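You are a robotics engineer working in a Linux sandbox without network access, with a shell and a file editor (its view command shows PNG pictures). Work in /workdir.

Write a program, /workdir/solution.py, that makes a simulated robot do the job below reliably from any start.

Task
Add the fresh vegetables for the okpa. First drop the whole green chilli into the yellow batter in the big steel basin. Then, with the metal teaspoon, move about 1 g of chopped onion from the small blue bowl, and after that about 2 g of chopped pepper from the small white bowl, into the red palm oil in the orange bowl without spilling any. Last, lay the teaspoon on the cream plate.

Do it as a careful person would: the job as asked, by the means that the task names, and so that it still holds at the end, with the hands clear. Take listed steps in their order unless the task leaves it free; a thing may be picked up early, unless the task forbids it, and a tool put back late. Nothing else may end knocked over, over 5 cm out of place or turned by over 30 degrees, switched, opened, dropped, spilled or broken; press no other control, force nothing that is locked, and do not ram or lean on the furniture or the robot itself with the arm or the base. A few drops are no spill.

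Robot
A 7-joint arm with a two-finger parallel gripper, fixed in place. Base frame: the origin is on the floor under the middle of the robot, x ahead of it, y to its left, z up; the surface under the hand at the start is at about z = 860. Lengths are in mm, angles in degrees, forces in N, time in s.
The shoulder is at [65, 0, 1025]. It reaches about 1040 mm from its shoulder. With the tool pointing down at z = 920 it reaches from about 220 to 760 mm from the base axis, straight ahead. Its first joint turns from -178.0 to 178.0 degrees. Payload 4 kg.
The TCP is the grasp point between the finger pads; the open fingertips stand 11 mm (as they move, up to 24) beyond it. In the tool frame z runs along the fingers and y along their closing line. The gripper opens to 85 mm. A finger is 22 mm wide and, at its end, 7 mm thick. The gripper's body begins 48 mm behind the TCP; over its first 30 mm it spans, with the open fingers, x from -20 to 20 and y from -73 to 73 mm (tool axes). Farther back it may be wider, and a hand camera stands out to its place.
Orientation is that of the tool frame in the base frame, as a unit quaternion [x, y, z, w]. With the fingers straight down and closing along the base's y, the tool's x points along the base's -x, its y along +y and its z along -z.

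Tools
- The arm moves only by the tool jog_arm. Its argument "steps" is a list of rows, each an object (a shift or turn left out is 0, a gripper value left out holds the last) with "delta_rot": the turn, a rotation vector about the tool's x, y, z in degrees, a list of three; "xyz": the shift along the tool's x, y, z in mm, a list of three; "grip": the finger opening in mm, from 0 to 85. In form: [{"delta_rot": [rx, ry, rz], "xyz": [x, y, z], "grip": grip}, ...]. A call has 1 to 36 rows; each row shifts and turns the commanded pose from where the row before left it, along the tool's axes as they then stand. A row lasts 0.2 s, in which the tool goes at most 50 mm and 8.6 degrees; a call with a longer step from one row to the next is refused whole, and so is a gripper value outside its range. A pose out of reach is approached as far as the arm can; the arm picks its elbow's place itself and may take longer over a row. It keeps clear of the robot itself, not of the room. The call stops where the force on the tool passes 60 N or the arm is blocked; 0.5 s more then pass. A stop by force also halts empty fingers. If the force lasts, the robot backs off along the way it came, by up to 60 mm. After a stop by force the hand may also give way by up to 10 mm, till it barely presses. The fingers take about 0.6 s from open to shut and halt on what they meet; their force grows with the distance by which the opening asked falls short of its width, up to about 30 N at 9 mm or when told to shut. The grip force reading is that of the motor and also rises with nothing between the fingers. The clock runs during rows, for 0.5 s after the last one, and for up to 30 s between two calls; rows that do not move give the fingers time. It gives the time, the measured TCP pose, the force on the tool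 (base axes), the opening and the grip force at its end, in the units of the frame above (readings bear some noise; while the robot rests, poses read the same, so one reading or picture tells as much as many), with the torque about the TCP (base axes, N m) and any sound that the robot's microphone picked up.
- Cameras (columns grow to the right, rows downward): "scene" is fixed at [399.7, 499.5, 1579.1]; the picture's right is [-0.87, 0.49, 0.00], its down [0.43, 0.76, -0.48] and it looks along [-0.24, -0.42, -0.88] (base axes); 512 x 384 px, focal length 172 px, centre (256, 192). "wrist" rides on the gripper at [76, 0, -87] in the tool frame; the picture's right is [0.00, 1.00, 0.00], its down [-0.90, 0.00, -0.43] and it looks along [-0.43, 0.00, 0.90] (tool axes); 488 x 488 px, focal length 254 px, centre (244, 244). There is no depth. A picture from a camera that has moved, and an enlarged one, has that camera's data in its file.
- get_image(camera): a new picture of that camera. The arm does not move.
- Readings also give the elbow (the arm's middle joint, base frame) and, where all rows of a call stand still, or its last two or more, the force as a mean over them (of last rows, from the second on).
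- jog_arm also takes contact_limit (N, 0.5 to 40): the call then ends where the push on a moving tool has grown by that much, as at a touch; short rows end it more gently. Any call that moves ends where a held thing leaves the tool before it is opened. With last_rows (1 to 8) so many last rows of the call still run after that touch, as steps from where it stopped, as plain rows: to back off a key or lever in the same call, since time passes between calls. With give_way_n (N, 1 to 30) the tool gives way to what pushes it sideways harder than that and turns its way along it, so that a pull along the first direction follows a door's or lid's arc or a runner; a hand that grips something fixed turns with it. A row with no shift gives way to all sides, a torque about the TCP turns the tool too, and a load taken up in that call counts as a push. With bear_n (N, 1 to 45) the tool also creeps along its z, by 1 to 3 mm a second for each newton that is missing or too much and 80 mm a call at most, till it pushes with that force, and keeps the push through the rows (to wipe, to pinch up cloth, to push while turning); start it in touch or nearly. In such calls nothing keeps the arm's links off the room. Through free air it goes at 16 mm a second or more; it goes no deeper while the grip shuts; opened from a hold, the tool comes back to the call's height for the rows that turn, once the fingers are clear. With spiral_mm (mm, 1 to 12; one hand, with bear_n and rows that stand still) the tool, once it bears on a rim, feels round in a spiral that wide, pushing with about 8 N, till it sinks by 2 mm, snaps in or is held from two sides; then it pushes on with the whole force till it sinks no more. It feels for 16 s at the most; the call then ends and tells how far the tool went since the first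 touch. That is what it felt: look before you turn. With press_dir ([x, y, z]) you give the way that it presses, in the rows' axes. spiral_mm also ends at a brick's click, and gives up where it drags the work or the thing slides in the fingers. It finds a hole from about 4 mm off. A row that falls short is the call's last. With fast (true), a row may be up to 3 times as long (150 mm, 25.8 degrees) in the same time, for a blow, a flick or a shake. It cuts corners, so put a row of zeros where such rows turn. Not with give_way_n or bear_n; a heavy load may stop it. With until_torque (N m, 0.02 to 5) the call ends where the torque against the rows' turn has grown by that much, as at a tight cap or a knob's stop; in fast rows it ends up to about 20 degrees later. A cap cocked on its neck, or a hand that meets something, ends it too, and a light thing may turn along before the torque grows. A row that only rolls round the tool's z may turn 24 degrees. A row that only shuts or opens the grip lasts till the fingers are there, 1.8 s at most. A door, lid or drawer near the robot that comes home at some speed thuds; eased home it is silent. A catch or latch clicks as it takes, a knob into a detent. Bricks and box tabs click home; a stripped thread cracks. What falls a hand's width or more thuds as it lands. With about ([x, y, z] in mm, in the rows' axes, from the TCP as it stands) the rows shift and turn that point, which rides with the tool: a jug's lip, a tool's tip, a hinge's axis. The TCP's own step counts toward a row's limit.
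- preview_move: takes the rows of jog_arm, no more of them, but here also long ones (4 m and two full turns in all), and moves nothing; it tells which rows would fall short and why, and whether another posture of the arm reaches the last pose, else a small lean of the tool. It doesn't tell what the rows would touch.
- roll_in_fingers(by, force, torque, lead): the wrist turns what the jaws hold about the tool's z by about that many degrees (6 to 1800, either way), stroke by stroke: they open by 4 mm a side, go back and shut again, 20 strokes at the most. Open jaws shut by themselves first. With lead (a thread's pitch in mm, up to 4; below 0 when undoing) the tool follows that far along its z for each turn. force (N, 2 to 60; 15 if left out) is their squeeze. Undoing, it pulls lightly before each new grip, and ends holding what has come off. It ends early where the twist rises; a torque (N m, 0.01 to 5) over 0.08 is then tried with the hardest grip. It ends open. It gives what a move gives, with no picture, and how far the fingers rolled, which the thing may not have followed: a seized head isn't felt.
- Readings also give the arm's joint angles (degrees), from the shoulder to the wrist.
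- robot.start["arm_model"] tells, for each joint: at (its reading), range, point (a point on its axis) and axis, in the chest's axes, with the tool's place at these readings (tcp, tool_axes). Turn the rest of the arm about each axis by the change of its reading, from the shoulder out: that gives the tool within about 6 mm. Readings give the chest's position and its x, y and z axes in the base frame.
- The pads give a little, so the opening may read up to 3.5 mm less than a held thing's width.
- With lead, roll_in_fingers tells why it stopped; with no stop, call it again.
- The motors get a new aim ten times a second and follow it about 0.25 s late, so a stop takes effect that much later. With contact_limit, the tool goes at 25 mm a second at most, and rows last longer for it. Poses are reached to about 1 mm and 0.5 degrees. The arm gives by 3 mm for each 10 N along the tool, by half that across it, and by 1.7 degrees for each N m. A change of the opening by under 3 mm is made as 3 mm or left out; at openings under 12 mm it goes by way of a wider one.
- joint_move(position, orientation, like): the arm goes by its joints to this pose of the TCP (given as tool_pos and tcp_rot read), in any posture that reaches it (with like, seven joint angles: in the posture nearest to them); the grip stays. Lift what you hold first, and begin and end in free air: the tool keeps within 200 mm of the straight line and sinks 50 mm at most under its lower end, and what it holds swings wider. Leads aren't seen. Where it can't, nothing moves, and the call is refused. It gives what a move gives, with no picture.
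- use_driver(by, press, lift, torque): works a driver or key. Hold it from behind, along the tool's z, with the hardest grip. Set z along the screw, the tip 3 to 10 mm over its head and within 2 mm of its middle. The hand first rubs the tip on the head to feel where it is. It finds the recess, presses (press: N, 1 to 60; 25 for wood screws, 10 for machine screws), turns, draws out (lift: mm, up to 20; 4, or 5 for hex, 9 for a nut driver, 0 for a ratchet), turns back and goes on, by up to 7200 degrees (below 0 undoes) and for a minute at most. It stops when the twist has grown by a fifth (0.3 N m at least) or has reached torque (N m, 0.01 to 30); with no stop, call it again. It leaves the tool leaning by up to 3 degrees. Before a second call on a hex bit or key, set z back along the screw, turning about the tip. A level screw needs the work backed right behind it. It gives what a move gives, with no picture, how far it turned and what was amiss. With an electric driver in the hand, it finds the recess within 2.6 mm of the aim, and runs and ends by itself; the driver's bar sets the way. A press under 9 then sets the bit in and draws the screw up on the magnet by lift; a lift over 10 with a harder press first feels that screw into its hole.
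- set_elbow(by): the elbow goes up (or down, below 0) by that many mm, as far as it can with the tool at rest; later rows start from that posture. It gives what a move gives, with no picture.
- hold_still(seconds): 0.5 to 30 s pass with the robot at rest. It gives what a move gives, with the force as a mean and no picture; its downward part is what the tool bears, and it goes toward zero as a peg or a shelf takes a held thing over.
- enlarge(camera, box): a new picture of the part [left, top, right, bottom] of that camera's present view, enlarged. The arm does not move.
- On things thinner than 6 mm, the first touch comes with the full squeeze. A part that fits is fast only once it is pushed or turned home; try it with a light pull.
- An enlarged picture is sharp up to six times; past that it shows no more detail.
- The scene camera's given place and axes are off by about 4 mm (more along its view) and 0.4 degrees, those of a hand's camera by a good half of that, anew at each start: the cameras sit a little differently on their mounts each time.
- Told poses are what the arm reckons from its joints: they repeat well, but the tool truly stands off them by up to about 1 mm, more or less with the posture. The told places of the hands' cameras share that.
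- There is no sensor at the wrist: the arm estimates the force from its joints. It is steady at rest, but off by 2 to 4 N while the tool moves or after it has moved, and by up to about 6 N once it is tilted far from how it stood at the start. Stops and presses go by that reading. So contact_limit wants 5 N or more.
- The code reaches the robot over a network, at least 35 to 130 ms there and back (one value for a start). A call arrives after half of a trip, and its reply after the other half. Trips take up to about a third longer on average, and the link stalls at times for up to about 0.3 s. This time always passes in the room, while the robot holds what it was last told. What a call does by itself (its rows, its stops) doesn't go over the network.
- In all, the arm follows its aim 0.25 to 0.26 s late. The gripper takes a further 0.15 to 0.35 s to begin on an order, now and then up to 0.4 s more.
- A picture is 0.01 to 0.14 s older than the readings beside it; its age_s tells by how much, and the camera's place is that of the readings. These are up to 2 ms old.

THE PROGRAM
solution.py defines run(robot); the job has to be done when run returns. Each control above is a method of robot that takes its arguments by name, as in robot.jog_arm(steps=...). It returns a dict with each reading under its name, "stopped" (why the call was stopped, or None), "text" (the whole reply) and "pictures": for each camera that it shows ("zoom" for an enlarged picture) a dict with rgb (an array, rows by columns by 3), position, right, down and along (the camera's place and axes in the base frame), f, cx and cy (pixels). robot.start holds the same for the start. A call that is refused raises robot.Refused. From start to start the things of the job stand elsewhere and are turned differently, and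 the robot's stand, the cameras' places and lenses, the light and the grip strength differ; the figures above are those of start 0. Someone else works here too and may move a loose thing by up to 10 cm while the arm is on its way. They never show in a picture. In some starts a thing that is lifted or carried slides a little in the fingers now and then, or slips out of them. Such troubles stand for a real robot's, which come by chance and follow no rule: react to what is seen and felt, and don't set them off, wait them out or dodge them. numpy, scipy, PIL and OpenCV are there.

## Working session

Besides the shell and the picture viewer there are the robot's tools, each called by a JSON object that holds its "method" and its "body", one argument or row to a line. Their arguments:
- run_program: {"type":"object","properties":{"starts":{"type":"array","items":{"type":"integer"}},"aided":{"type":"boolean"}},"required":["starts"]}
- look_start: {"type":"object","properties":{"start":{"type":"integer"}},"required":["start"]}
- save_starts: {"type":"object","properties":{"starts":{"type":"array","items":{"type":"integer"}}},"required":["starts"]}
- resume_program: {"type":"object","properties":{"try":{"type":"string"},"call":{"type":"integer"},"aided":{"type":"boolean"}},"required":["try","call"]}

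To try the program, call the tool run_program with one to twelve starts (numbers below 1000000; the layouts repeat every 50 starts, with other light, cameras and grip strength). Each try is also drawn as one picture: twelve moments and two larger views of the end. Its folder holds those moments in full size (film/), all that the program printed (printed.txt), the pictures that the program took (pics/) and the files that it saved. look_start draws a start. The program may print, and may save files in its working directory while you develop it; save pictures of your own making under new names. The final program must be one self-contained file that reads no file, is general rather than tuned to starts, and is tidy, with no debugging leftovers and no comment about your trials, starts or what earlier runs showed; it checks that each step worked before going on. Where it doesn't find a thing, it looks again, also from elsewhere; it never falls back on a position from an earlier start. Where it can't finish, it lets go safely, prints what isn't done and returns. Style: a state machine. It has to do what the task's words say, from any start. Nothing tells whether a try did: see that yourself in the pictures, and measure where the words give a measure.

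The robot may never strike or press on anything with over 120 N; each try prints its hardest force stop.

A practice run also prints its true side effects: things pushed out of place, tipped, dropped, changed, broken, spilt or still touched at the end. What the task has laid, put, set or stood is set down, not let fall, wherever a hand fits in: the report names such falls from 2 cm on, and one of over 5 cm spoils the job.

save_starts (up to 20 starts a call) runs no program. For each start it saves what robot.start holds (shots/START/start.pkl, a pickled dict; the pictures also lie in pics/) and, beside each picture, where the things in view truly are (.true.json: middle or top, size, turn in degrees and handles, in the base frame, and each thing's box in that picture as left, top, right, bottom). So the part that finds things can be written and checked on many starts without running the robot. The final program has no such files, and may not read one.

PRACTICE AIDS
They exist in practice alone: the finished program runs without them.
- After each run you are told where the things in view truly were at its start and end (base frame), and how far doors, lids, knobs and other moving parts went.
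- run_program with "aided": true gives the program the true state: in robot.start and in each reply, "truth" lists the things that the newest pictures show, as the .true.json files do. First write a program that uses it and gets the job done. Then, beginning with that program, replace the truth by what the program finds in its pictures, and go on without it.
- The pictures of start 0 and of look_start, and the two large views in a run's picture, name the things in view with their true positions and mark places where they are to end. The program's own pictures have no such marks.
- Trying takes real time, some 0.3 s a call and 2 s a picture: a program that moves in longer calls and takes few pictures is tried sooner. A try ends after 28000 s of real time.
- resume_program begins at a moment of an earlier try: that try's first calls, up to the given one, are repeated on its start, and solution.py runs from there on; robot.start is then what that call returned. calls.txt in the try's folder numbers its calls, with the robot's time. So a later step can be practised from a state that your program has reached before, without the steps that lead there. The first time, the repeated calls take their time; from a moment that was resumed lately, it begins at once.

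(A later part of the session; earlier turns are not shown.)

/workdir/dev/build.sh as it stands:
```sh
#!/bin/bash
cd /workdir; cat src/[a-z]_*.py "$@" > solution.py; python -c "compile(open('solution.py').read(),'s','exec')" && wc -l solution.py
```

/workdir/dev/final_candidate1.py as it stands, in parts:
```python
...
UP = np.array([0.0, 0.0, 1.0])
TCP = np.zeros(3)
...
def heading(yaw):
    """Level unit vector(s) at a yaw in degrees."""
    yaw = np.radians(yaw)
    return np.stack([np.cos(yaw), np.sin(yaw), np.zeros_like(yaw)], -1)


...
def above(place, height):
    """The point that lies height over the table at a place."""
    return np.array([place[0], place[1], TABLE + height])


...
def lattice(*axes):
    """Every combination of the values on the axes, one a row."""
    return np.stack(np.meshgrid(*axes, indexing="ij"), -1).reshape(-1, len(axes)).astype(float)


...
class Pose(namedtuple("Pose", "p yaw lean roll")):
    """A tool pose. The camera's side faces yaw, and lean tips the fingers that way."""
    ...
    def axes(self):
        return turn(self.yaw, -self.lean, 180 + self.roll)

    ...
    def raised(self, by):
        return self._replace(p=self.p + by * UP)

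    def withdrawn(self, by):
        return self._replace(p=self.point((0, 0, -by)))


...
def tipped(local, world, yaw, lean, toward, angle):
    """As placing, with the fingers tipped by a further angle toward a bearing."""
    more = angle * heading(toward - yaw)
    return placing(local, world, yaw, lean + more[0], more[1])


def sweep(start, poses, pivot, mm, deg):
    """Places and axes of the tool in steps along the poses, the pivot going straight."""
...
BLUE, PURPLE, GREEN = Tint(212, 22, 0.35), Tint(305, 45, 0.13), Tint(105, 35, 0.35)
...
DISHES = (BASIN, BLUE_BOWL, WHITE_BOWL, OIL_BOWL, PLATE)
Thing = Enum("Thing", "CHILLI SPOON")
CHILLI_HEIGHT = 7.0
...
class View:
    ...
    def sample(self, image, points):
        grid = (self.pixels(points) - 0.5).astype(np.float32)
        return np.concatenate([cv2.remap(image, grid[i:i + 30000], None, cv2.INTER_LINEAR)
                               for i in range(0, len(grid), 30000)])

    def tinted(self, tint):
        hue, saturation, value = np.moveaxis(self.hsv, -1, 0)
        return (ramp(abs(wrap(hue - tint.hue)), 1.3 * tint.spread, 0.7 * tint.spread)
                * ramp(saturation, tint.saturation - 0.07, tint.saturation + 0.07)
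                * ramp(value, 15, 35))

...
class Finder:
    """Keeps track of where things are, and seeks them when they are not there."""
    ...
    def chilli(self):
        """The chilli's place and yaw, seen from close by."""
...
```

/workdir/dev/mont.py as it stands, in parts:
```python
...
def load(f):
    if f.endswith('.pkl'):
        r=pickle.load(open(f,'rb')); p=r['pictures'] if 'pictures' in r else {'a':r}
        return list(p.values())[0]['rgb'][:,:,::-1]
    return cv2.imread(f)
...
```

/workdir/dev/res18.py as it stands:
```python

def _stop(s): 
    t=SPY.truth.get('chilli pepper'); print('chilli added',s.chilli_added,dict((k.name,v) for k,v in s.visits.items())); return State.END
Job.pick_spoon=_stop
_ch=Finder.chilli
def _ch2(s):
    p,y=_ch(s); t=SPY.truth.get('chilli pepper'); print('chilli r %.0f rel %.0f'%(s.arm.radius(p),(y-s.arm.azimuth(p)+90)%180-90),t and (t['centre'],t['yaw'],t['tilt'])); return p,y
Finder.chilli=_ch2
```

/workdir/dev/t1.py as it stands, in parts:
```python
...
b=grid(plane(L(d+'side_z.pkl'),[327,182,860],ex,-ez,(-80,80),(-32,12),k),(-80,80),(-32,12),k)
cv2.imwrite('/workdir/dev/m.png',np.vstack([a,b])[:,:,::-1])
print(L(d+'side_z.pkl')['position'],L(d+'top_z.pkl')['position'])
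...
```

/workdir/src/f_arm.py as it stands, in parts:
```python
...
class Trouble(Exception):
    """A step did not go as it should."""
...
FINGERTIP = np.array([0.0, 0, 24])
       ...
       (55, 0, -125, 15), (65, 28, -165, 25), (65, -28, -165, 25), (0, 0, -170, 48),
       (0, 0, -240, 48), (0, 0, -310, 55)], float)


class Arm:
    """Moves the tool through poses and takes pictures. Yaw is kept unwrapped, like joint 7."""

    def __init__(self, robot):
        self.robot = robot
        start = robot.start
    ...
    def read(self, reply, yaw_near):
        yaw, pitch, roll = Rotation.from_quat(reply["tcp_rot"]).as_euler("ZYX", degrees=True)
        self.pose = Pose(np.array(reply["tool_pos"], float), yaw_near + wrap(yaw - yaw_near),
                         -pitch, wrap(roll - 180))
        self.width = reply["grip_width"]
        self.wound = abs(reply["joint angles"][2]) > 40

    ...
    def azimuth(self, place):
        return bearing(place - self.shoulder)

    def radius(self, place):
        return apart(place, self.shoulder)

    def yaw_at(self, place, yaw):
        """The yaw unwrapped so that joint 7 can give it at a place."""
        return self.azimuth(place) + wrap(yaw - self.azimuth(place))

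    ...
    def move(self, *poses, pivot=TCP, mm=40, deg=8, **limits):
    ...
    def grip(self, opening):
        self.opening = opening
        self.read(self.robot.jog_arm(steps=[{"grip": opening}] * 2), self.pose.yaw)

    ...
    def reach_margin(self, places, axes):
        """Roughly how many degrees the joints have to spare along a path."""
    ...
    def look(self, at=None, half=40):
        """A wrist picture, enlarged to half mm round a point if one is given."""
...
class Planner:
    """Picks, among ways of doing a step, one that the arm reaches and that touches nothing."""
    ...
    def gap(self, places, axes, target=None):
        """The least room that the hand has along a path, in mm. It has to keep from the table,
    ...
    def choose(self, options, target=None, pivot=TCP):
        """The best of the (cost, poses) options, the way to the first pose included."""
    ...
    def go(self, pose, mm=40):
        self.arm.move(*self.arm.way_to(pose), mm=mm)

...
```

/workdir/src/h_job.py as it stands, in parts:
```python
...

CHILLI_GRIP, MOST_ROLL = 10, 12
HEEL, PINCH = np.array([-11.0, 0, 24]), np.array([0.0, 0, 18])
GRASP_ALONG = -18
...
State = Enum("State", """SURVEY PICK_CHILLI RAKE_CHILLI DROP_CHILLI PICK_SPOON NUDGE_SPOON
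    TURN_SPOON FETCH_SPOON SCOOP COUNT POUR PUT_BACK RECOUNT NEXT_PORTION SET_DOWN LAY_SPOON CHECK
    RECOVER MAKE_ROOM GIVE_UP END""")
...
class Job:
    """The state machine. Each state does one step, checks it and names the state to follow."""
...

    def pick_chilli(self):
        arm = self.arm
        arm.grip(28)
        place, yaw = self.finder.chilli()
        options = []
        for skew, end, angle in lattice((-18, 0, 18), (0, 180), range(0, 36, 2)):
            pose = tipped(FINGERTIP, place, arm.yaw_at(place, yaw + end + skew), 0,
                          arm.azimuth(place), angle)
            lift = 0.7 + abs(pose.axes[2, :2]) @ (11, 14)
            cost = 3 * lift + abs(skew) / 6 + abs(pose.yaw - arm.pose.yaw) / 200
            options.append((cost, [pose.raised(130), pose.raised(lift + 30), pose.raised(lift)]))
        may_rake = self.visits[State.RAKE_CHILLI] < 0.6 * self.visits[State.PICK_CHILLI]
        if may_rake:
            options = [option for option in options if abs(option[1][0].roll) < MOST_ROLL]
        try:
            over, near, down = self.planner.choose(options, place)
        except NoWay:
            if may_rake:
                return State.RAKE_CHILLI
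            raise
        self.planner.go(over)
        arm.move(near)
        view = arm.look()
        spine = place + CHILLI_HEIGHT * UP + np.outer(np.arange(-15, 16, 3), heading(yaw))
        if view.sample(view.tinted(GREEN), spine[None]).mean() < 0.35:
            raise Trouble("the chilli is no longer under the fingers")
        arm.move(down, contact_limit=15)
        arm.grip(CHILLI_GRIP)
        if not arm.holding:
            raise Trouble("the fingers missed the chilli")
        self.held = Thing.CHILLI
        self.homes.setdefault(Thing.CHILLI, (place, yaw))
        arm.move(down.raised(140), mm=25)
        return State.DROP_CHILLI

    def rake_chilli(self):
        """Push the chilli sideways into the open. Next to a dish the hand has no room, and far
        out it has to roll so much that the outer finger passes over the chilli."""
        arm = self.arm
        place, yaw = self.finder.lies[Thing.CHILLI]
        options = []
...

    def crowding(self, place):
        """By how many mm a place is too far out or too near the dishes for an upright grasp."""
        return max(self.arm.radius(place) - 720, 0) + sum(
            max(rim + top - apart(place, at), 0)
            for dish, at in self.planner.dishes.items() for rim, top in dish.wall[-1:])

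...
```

```bash
cd /workdir; python - <<'E'
p='src/h_job.py'; s=open(p).read()
a=s.index('    def pick_chilli(self):'); b=s.index('    def crowding(self, place):')
s=s[:a]+'''    def pick_chilli(self):
        arm = self.arm
        arm.grip(28)
        place, yaw = self.finder.chilli()
        may_rake = self.visits[State.RAKE_CHILLI] < 0.6 * self.visits[State.PICK_CHILLI]
        options = []
        for skew, end, angle in lattice((-18, 0, 18), (0, 180), range(0, 36, 2)):
            pose = tipped(FINGERTIP, place, arm.yaw_at(place, yaw + end + skew), 0,
                          arm.azimuth(place), angle)
            lift = 0.7 + corner_drop(pose)
            cost = 3 * lift + abs(skew) / 6 + abs(pose.yaw - arm.pose.yaw) / 200
            near = pose.raised(lift + 30)
            if abs(pose.roll) < MOST_ROLL or not may_rake:
                options.append((cost, [near.withdrawn(110), near, pose.raised(lift)]))
        try:
            over, near, down = self.planner.choose(options, place)
        except NoWay:
            if may_rake:
                return State.RAKE_CHILLI
            raise
        self.planner.go(over)
        arm.move(near)
        view = arm.look()
        spine = place + CHILLI_HEIGHT * UP + np.outer(np.arange(-15, 16, 3), heading(yaw))
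        if view.sample(view.tinted(GREEN), spine[None]).mean() < 0.35:
            raise Trouble("the chilli is no longer under the fingers")
        arm.move(down, contact_limit=15)
        arm.grip(CHILLI_GRIP)
        if not arm.holding:
            raise Trouble("the fingers missed the chilli")
        self.held = Thing.CHILLI
        self.homes.setdefault(Thing.CHILLI, (place, yaw))
        arm.move(near, over, mm=25)
        return State.DROP_CHILLI

    def rake_chilli(self):
        """Push the chilli sideways into the open. Next to a dish the hand has no room, and far
        out it has to roll so much that the outer finger passes over the chilli."""
        arm = self.arm
        place, yaw = self.finder.lies[Thing.CHILLI]
        options = []
        for side, veer, length, twist, aside, angle in lattice(
                (-90, 90), (-25, 0, 25), (30, 55, 80), range(0, 360, 90), (-30, 0, 30),
                range(0, 41, 5)):
            way = heading(yaw + side + veer)
            pose = tipped(FINGERTIP, place - 32 * way, arm.yaw_at(place, yaw + twist), 0,
                          arm.azimuth(place) + aside, angle)
            down = pose.raised(2 + corner_drop(pose))
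            pushed = down._replace(p=down.p + (length + 12) * way)
            clear = pushed._replace(p=pushed.p - 10 * way + 25 * UP)
            cost = (self.crowding(place + length * way)
                    + (length + abs(veer) + abs(aside) + 2 * angle) / 8)
            options.append((cost, [down.withdrawn(140), down.withdrawn(25), down, pushed, clear,
                                   clear.withdrawn(115)]))
        over, near, down, pushed, *away = self.planner.choose(options, place)
        arm.grip(18)
        self.planner.go(over)
        arm.move(near)
        arm.move(down, pushed, contact_limit=15)
        self.finder.lies[Thing.CHILLI] = place + pushed.p - down.p, yaw
        arm.move(*away, mm=25)
        return State.PICK_CHILLI

'''+s[b:]
open(p,'w').write(s)
p='src/f_arm.py'; s=open(p).read()
s=s.replace('''       (0, 0, -240, 48), (0, 0, -310, 55)], float)

''','''       (0, 0, -240, 48), (0, 0, -310, 55)], float)


def corner_drop(pose):
    """How far the lowest corner of the fingertips lies below their middle."""
    return abs(pose.axes[2, :2]) @ (11, 14)

''')
open(p,'w').write(s)
E
cat > dev/r3.py <<'E'
exec(open('/workdir/dev/load.py').read())
class Stop(Exception): pass
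def trial(place,yaw,dishes):
    j=Job.__new__(Job); a=j.arm=Arm.__new__(Arm); a.shoulder=np.array([60.,0,1025]); P=j.planner=Planner(a)
    a.pose=Pose(np.array([450,543,1160.]),86,19,-3); a.reaches=lambda p:True; a.grip=lambda o:None
    for d,c in zip(DISHES,dishes): P.dishes[d]=above(c,0)
    j.visits=Counter({State.PICK_CHILLI:1}); j.finder=Finder.__new__(Finder); place=above(place,0)
    j.finder.lies={Thing.CHILLI:(place,yaw)}; j.finder.chilli=lambda:(place,yaw)
    ch=P.choose
    def c2(*x,**k):
        r=ch(*x,**k); raise Stop(r)
    P.choose=c2
    t=time.time()
    for name in ('pick_chilli','rake_chilli'):
        try: getattr(j,name)()
        except NoWay: print(place[:2],yaw,name,'no way %.1fs'%(time.time()-t))
        except Stop as e:
            r=e.args[0]; d=r[2]; w=sweep(r[0],r,TCP,8,4)
            print(place[:2],yaw,name,'twist %.0f lean %.0f roll %.0f'%(d.yaw-a.azimuth(place),d.lean,d.roll),'gap %.0f reach %.0f'%(P.gap(*w),a.reach_margin(*w)),(r[3].p-d.p).round() if len(r)>3 else '','%.1fs'%(time.time()-t)); return
D=[(672,561),(344,542),(462,356),(594,255),(668,-63)]
for p,y in (((508,696),157),((508,696),-150),((515,669),-119),((470,650),160),((460,630),-160),((530,770),160),((530,770),60),((540,660),150),((500,580),90),((500,580),0),((420,560),90)): trial(p,y,D)
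E
python dev/r3.py; dev/build.sh dev/hooks.py dev/trace.py dev/res18.py; awk 'length>100' src/*.py
```

```text
[508. 696.] 157 rake_chilli twist -80 lean 22 roll 27 gap 11 reach 12 [-68. -62.   0.] 0.5s
[508. 696.] -150 pick_chilli twist -27 lean 21 roll 11 gap 1 reach 7  0.1s
[515. 669.] -119 rake_chilli twist -85 lean 17 roll 25 gap 7 reach 18 [-92.   6.   0.] 0.6s
[470. 650.] 160 rake_chilli twist 102 lean -4 roll -20 gap 9 reach 13 [-47. -47.   0.] 0.5s
[460. 630.] -160 pick_chilli twist -38 lean 10 roll 7 gap 18 reach 5  0.0s
[530. 770.] 160 rake_chilli twist 11 lean 39 roll -8 gap 10 reach 2 [-65. -65.   0.] 0.5s
[530. 770.] 60 rake_chilli twist 1 lean 40 roll -1 gap 8 reach 11 [ 24. -34.   0.] 1.8s
[540. 660.] 150 rake_chilli twist -84 lean 24 roll 32 gap 5 reach 30 [-75. -53.   0.] 0.5s
[500. 580.] 90 rake_chilli twist -53 lean 24 roll 32 gap 4 reach 26 [-83.  39.   0.] 0.6s
[500. 580.] 0 pick_chilli twist -53 lean 8 roll 11 gap 6 reach 20  0.1s
[420. 560.] 90 rake_chilli no way 3.7s
1909 solution.py
```

{"method": "run_program", "body": {
  "starts": [40,90,140,27,22,31],
  "aided": true
}}

```text
start 40: the program ran to its end; ended at 82 s after 51 calls; force stops 0; side effects: none; picture: runs/127_start40/film.png
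truly, at the start (base frame, mm): chilli pepper middle [503.0, 698.0, 866.0], turned 158.0 degrees; steel basin middle [672.0, 561.0, 910.0], turned -45.0 degrees; teaspoon middle [305.0, 253.0, 867.0], turned 99.0 degrees; blue bowl middle [344.0, 542.0, 884.0], turned 171.0 degrees; orange bowl middle [594.0, 255.0, 893.0], turned -45.0 degrees; white bowl middle [462.0, 356.0, 884.0], turned 135.0 degrees; cream plate middle [668.0, -63.0, 879.0], turned 58.0 degrees
truly, at the end (base frame, mm): chilli pepper middle [679.0, 567.0, 870.0], turned 98.0 degrees; steel basin middle [672.0, 561.0, 910.0], turned -45.0 degrees; teaspoon middle [305.0, 253.0, 867.0], turned 99.0 degrees; blue bowl middle [344.0, 542.0, 884.0], turned 171.0 degrees; orange bowl middle [594.0, 255.0, 893.0], turned -45.0 degrees; white bowl middle [462.0, 356.0, 884.0], turned 135.0 degrees; cream plate middle [668.0, -63.0, 879.0], turned 58.0 degrees; lime middle [915.0, 774.0, 877.0], turned 85.0 degrees; aluminium kettle middle [871.0, 275.0, 986.0], turned 116.0 degrees; lime middle [887.0, 820.0, 876.0], turned 30.0 degrees; lime middle [956.0, 755.0, 877.0], turned 156.0 degrees; kettle lid middle [889.0, 238.0, 1004.0], turned 116.0 degrees; lime middle [840.0, 878.0, 877.0], turned -24.0 degrees; lime middle [995.0, 733.0, 875.0], turned -120.0 degrees; small green bowl middle [346.0, 785.0, 878.0], turned -45.0 degrees; blender cord middle [807.0, 918.0, 868.0]
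truly, parts that move: top counter drawer slides from 0 (shut) to 475 (open) mm: 0 at the start, 0 to 0 on the way, 0 at the end
chilli r 829 rel -79 ([503.0, 698.0, 866.0], 158.0, 28)
chilli r 741 rel -74 ([456.0, 625.0, 866.0], 163.0, 28)
chilli added True {'SURVEY': 1, 'PICK_CHILLI': 2, 'RAKE_CHILLI': 1, 'DROP_CHILLI': 1, 'PICK_SPOON': 1}
onion: about 0.00 g of 1 g in the oil
pepper: about 0.00 g of 2 g in the oil
Not done: the onion is not all in the oil; the pepper is not all in the oil; the teaspoon was not seen on the plate

start 90: the program ran to its end; ended at 99 s after 63 calls; force stops 0; side effects: none; picture: runs/127_start90/film.png
truly, at the start (base frame, mm): chilli pepper middle [504.0, 698.0, 866.0], turned 158.0 degrees; steel basin middle [672.0, 561.0, 910.0], turned -45.0 degrees; teaspoon middle [305.0, 252.0, 867.0], turned 99.0 degrees; blue bowl middle [344.0, 542.0, 884.0], turned 171.0 degrees; orange bowl middle [594.0, 255.0, 893.0], turned -45.0 degrees; white bowl middle [462.0, 356.0, 884.0], turned 135.0 degrees; cream plate middle [668.0, -64.0, 879.0], turned 58.0 degrees
truly, at the end (base frame, mm): chilli pepper middle [675.0, 565.0, 870.0], turned 171.0 degrees; steel basin middle [672.0, 561.0, 910.0], turned -45.0 degrees; teaspoon middle [305.0, 252.0, 867.0], turned 99.0 degrees; blue bowl middle [344.0, 542.0, 884.0], turned 171.0 degrees; orange bowl middle [594.0, 255.0, 893.0], turned -45.0 degrees; white bowl middle [462.0, 356.0, 884.0], turned 135.0 degrees; cream plate middle [668.0, -64.0, 879.0], turned 58.0 degrees; lime middle [916.0, 774.0, 877.0], turned 85.0 degrees; lime middle [887.0, 820.0, 876.0], turned 30.0 degrees; aluminium kettle middle [872.0, 275.0, 986.0], turned 116.0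 degrees; lime middle [956.0, 754.0, 877.0], turned 156.0 degrees; kettle lid middle [890.0, 238.0, 1004.0], turned 116.0 degrees; lime middle [841.0, 877.0, 877.0], turned -24.0 degrees; lime middle [995.0, 733.0, 875.0], turned -120.0 degrees; blender cord middle [808.0, 918.0, 868.0]; small green bowl middle [346.0, 785.0, 878.0], turned -45.0 degrees
chilli r 829 rel -80 ([504.0, 698.0, 866.0], 158.0, 28)
chilli r 778 rel -32 ([486.0, 640.0, 866.0], -157.0, 31)
chilli r 806 rel -59 ([449.0, 701.0, 866.0], -180.0, 31)
chilli added True {'SURVEY': 1, 'PICK_CHILLI': 3, 'RAKE_CHILLI': 2, 'DROP_CHILLI': 1, 'PICK_SPOON': 1}
onion: about 0.00 g of 1 g in the oil
pepper: about 0.00 g of 2 g in the oil
Not done: the onion is not all in the oil; the pepper is not all in the oil; the teaspoon was not seen on the plate

start 140: the program ran to its end; ended at 86 s after 53 calls; force stops 0; side effects: none; picture: runs/127_start140/film.png
truly, at the start (base frame, mm): chilli pepper middle [503.0, 698.0, 866.0], turned 158.0 degrees; steel basin middle [672.0, 561.0, 910.0], turned -45.0 degrees; teaspoon middle [305.0, 253.0, 867.0], turned 99.0 degrees; blue bowl middle [344.0, 542.0, 884.0], turned 171.0 degrees; orange bowl middle [594.0, 255.0, 893.0], turned -45.0 degrees; white bowl middle [462.0, 356.0, 884.0], turned 135.0 degrees; cream plate middle [668.0, -63.0, 879.0], turned 58.0 degrees
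truly, at the end (base frame, mm): chilli pepper middle [678.0, 568.0, 870.0], turned 100.0 degrees; steel basin middle [672.0, 561.0, 910.0], turned -45.0 degrees; teaspoon middle [305.0, 253.0, 867.0], turned 99.0 degrees; blue bowl middle [344.0, 542.0, 884.0], turned 171.0 degrees; orange bowl middle [594.0, 255.0, 893.0], turned -45.0 degrees; white bowl middle [462.0, 356.0, 884.0], turned 135.0 degrees; cream plate middle [668.0, -63.0, 879.0], turned 58.0 degrees; lime middle [915.0, 774.0, 877.0], turned 85.0 degrees; aluminium kettle middle [871.0, 275.0, 986.0], turned 116.0 degrees; lime middle [887.0, 820.0, 876.0], turned 30.0 degrees; lime middle [956.0, 755.0, 877.0], turned 156.0 degrees; kettle lid middle [889.0, 238.0, 1004.0], turned 116.0 degrees; lime middle [840.0, 878.0, 877.0], turned -24.0 degrees; lime middle [995.0, 733.0, 875.0], turned -120.0 degrees; small green bowl middle [346.0, 785.0, 878.0], turned -45.0 degrees; blender cord middle [807.0, 918.0, 868.0]
truly, parts that move: top counter drawer slides from 0 (shut) to 475 (open) mm: 0 at the start, 0 to 0 on the way, 0 at the end
chilli r 827 rel -80 ([503.0, 698.0, 866.0], 158.0, 28)
chilli r 750 rel 81 ([435.0, 651.0, 866.0], 141.0, 28)
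chilli added True {'SURVEY': 1, 'PICK_CHILLI': 2, 'RAKE_CHILLI': 1, 'DROP_CHILLI': 1, 'PICK_SPOON': 1}
onion: about 0.00 g of 1 g in the oil
pepper: about 0.00 g of 2 g in the oil
Not done: the onion is not all in the oil; the pepper is not all in the oil; the teaspoon was not seen on the plate

start 27: the program ran to its end; ended at 59 s after 41 calls; force stops 0; side effects: none; picture: runs/127_start27/film.png
truly, at the start (base frame, mm): chilli pepper middle [339.0, 712.0, 866.0], turned 126.0 degrees; steel basin middle [631.0, 624.0, 910.0], turned 48.0 degrees; teaspoon middle [258.0, 264.0, 867.0], turned 125.0 degrees; blue bowl middle [217.0, 593.0, 884.0], turned 33.0 degrees; orange bowl middle [523.0, 255.0, 893.0], turned -45.0 degrees; white bowl middle [394.0, 405.0, 884.0], turned -36.0 degrees; cream plate middle [585.0, -68.0, 879.0], turned 45.0 degrees; wooden stirring stick middle [-35.0, 643.0, 866.0], turned -45.0 degrees
truly, at the end (base frame, mm): chilli pepper middle [640.0, 630.0, 870.0], turned 107.0 degrees; steel basin middle [631.0, 624.0, 910.0], turned 48.0 degrees; teaspoon middle [258.0, 264.0, 867.0], turned 125.0 degrees; blue bowl middle [217.0, 593.0, 884.0], turned 33.0 degrees; orange bowl middle [523.0, 255.0, 893.0], turned -45.0 degrees; white bowl middle [394.0, 405.0, 884.0], turned -36.0 degrees; cream plate middle [585.0, -68.0, 879.0], turned 45.0 degrees; lime middle [845.0, 774.0, 877.0], turned 85.0 degrees; lime middle [816.0, 820.0, 876.0], turned 30.0 degrees; lime middle [886.0, 754.0, 877.0], turned 156.0 degrees; lime middle [770.0, 877.0, 877.0], turned -24.0 degrees; lime middle [924.0, 733.0, 875.0], turned -120.0 degrees; blender cord middle [737.0, 918.0, 868.0]; small green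 bowl middle [276.0, 785.0, 878.0], turned -45.0 degrees; aluminium kettle middle [801.0, 275.0, 986.0], turned 116.0 degrees; dried pepper pouch middle [1011.0, 636.0, 871.0]
chilli r 760 rel 57 ([339.0, 712.0, 866.0], 126.0, 28)
chilli added True {'SURVEY': 1, 'PICK_CHILLI': 1, 'DROP_CHILLI': 1, 'PICK_SPOON': 1}
onion: about 0.00 g of 1 g in the oil
pepper: about 0.00 g of 2 g in the oil
Not done: the onion is not all in the oil; the pepper is not all in the oil; the teaspoon was not seen on the plate

start 22: the program ran to its end; ended at 60 s after 41 calls; force stops 0; side effects: none; picture: runs/127_start22/film.png
truly, at the start (base frame, mm): chilli pepper middle [394.0, 684.0, 866.0], turned -168.0 degrees; steel basin middle [637.0, 597.0, 910.0], turned -45.0 degrees; teaspoon middle [274.0, 299.0, 867.0], turned 83.0 degrees; blue bowl middle [225.0, 467.0, 884.0], turned 83.0 degrees; orange bowl middle [558.0, 290.0, 893.0], turned -45.0 degrees; white bowl middle [407.0, 403.0, 884.0], turned -131.0 degrees; cream plate middle [645.0, -44.0, 879.0], turned 37.0 degrees; wooden stirring stick middle [0.0, 679.0, 866.0], turned -45.0 degrees
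truly, at the end (base frame, mm): chilli pepper middle [633.0, 597.0, 870.0], turned 175.0 degrees; steel basin middle [637.0, 597.0, 910.0], turned -45.0 degrees; teaspoon middle [274.0, 299.0, 867.0], turned 83.0 degrees; blue bowl middle [225.0, 467.0, 884.0], turned 83.0 degrees; orange bowl middle [558.0, 290.0, 893.0], turned -45.0 degrees; white bowl middle [407.0, 403.0, 884.0], turned -131.0 degrees; cream plate middle [645.0, -44.0, 879.0], turned 37.0 degrees; lime middle [880.0, 810.0, 877.0], turned 85.0 degrees; lime middle [851.0, 855.0, 876.0], turned 30.0 degrees; aluminium kettle middle [836.0, 310.0, 986.0], turned 116.0 degrees; lime middle [921.0, 790.0, 877.0], turned 156.0 degrees; kettle lid middle [854.0, 273.0, 1004.0], turned 116.0 degrees; lime middle [805.0, 913.0, 877.0], turned -24.0 degrees; lime middle [959.0, 769.0, 875.0], turned -120.0 degrees; small green bowl middle [311.0, 820.0, 878.0], turned -45.0 degrees; blender cord middle [772.0, 954.0, 868.0]
chilli r 766 rel -52 ([394.0, 684.0, 866.0], -168.0, 28)
chilli added True {'SURVEY': 1, 'PICK_CHILLI': 1, 'DROP_CHILLI': 1, 'PICK_SPOON': 1}
onion: about 0.00 g of 1 g in the oil
pepper: about 0.00 g of 2 g in the oil
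Not done: the onion is not all in the oil; the pepper is not all in the oil; the teaspoon was not seen on the plate

start 31: the program ran to its end; ended at 57 s after 41 calls; force stops 0; side effects: none; picture: runs/127_start31/film.png
truly, at the start (base frame, mm): chilli pepper middle [737.0, 127.0, 866.0], turned 138.0 degrees; steel basin middle [792.0, -86.0, 910.0], turned -6.0 degrees; teaspoon middle [348.0, -146.0, 867.0], turned 103.0 degrees; blue bowl middle [526.0, 196.0, 884.0], turned 119.0 degrees; orange bowl middle [500.0, -290.0, 893.0], turned -90.0 degrees; white bowl middle [519.0, -27.0, 884.0], turned 56.0 degrees; cream plate middle [314.0, -543.0, 879.0], turned 176.0 degrees
truly, at the end (base frame, mm): chilli pepper middle [786.0, -83.0, 870.0], turned -179.0 degrees; steel basin middle [792.0, -86.0, 910.0], turned -6.0 degrees; teaspoon middle [348.0, -146.0, 867.0], turned 103.0 degrees; blue bowl middle [526.0, 196.0, 884.0], turned 119.0 degrees; orange bowl middle [500.0, -290.0, 893.0], turned -90.0 degrees; white bowl middle [519.0, -27.0, 884.0], turned 56.0 degrees; cream plate middle [314.0, -543.0, 879.0], turned 176.0 degrees; lime middle [1095.0, -150.0, 877.0], turned 40.0 degrees; lime middle [1107.0, -98.0, 876.0], turned -15.0 degrees; lime middle [1115.0, -24.0, 877.0], turned -69.0 degrees; lime middle [1110.0, -193.0, 877.0], turned 111.0 degrees; small green bowl middle [700.0, 260.0, 878.0], turned -90.0 degrees; blender cord middle [1120.0, 28.0, 868.0]; lime middle [1122.0, -235.0, 875.0], turned -165.0 degrees; aluminium kettle middle [710.0, -472.0, 986.0], turned 71.0 degrees; chilli pepper middle [911.0, 290.0, 866.0], turned -68.0 degrees
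chilli r 693 rel -53 ([911.0, 290.0, 866.0], -68.0, 60)
chilli added True {'SURVEY': 1, 'PICK_CHILLI': 1, 'DROP_CHILLI': 1, 'PICK_SPOON': 1}
onion: about 0.00 g of 1 g in the oil
pepper: about 0.00 g of 2 g in the oil
Not done: the onion is not all in the oil; the pepper is not all in the oil; the teaspoon was not seen on the plate
```

```bash
cd /workdir; python - <<'E'
p='src/h_job.py'; s=open(p).read()
old=s[s.index("            way = heading(yaw + side + veer)\n"):s.index("        over, near, down, pushed, *away")]
new='''            way = heading(yaw + side + veer)
            goal = place + length * way
            if arm.radius(goal) > max(arm.radius(place), UPRIGHT_REACH):
                continue
            pose = tipped(FINGERTIP, place - 32 * way, arm.yaw_at(place, yaw + twist), 0,
                          arm.azimuth(place) + aside, angle)
            down = pose.raised(2 + corner_drop(pose))
            pushed = down._replace(p=down.p + (length + 12) * way)
            clear = pushed._replace(p=pushed.p - 10 * way + 25 * UP)
            cost = self.crowding(goal) + (length + abs(veer) + abs(aside) + 2 * angle) / 8
            options.append((cost, [down.withdrawn(140), down.withdrawn(25), down, pushed, clear,
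                                   clear.withdrawn(115)]))
'''
s=s.replace(old,new)
s=s.replace("max(self.arm.radius(place) - 720, 0)","max(self.arm.radius(place) - UPRIGHT_REACH, 0)")
s=s.replace("CHILLI_GRIP, MOST_ROLL = 10, 12\n","CHILLI_GRIP, MOST_ROLL, UPRIGHT_REACH = 10, 13, 720\n")
open(p,'w').write(s)
E
sed -i 's/for p,y in (((508,696),157)/for p,y in (((486,640),-157),((490,640),-157),((508,696),157)/' dev/r3.py; python dev/r3.py
python - <<'E'
import cv2,glob,numpy as np
T=[]
for s in (35,36,37,38,39,41,42,43,44):
    im=cv2.imread(f'/workdir/runs/124_start{s}/film.png'); 
    if s==35: print(im.shape)
    fs=sorted(glob.glob(f'/workdir/runs/124_start{s}/pics/*.png'),key=lambda f:int(f.split('/')[-1].split('_')[0]))
    t=cv2.resize(cv2.imread(fs[-1]),(400,400),interpolation=cv2.INTER_AREA); cv2.putText(t,str(s),(4,20),0,.7,(0,255,255),2); T.append(t)
cv2.imwrite('/workdir/dev/m.png',np.vstack([np.hstack(T[i:i+3]) for i in (0,3,6)]))
E
```

```text
[486. 640.] -157 pick_chilli twist -33 lean 13 roll 9 gap 10 reach 9  0.1s
[490. 640.] -157 pick_chilli twist -33 lean 13 roll 9 gap 6 reach 8  0.1s
[508. 696.] 157 rake_chilli twist -80 lean 22 roll 27 gap 11 reach 12 [-68. -62.   0.] 0.4s
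[508. 696.] -150 pick_chilli twist -27 lean 21 roll 11 gap 1 reach 7  0.1s
[515. 669.] -119 rake_chilli twist -85 lean 17 roll 25 gap 7 reach 18 [-92.   6.   0.] 0.5s
[470. 650.] 160 pick_chilli twist -60 lean 7 roll 12 gap 10 reach 2  0.1s
[460. 630.] -160 pick_chilli twist -38 lean 10 roll 7 gap 18 reach 5  0.1s
[530. 770.] 160 rake_chilli twist 11 lean 39 roll -8 gap 10 reach 2 [-65. -65.   0.] 0.4s
[530. 770.] 60 rake_chilli twist 1 lean 40 roll -1 gap 8 reach 11 [ 24. -34.   0.] 1.2s
[540. 660.] 150 rake_chilli twist -84 lean 24 roll 32 gap 5 reach 30 [-75. -53.   0.] 0.4s
[500. 580.] 90 rake_chilli twist -53 lean 24 roll 32 gap 4 reach 26 [-83.  39.   0.] 0.5s
[500. 580.] 0 pick_chilli twist -53 lean 10 roll 13 gap 8 reach 28  0.1s
[420. 560.] 90 rake_chilli no way 3.8s
(1000, 1280, 3)
```

View /workdir/dev/m.png

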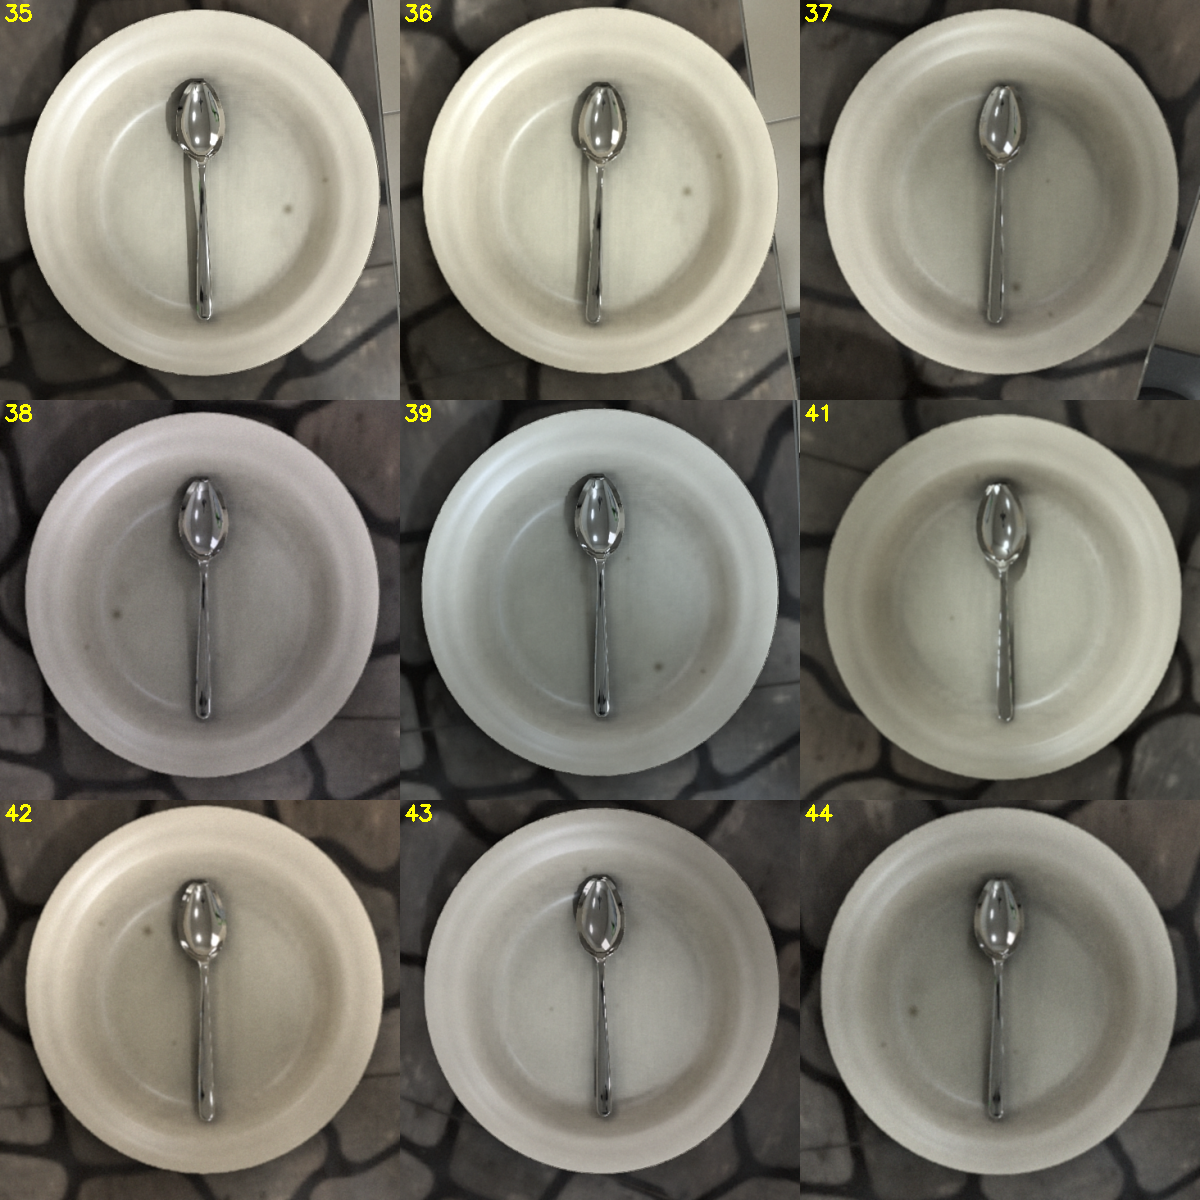

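View /workdir/runs/124_start41/film.png

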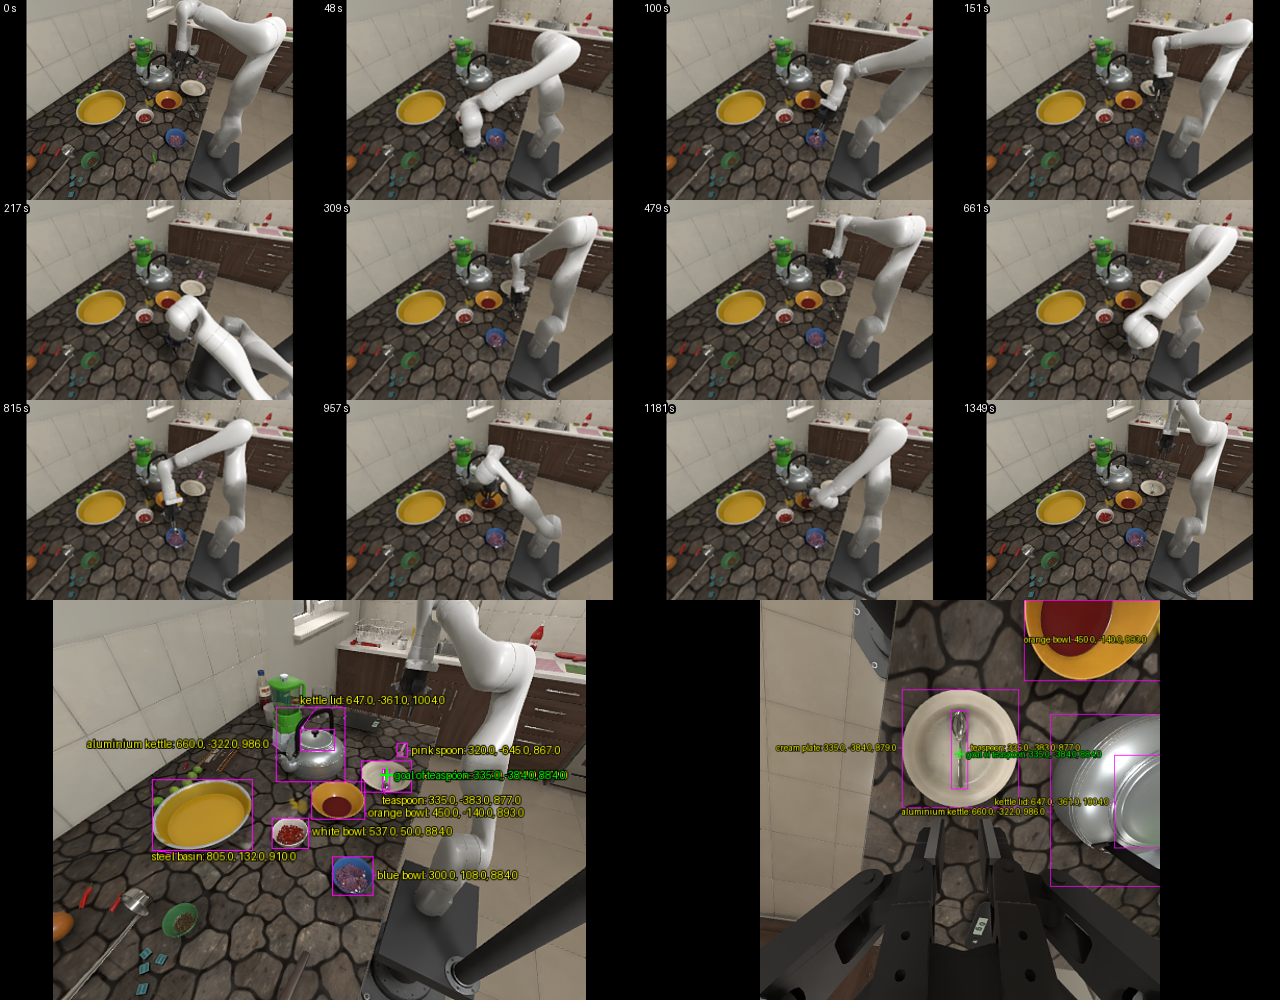

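```bash
cd /workdir; dev/build.sh; awk 'length>100' solution.py | wc -l; python -m pyflakes solution.py 2>&1 | head; cp solution.py dev/final_candidate2.py; python -c "
import random; print([random.randrange(1000,999999) for _ in range(4)])"
```

```text
1833 solution.py
0
python3.13: No module named pyflakes
[454846, 57678, 463867, 788191]
```

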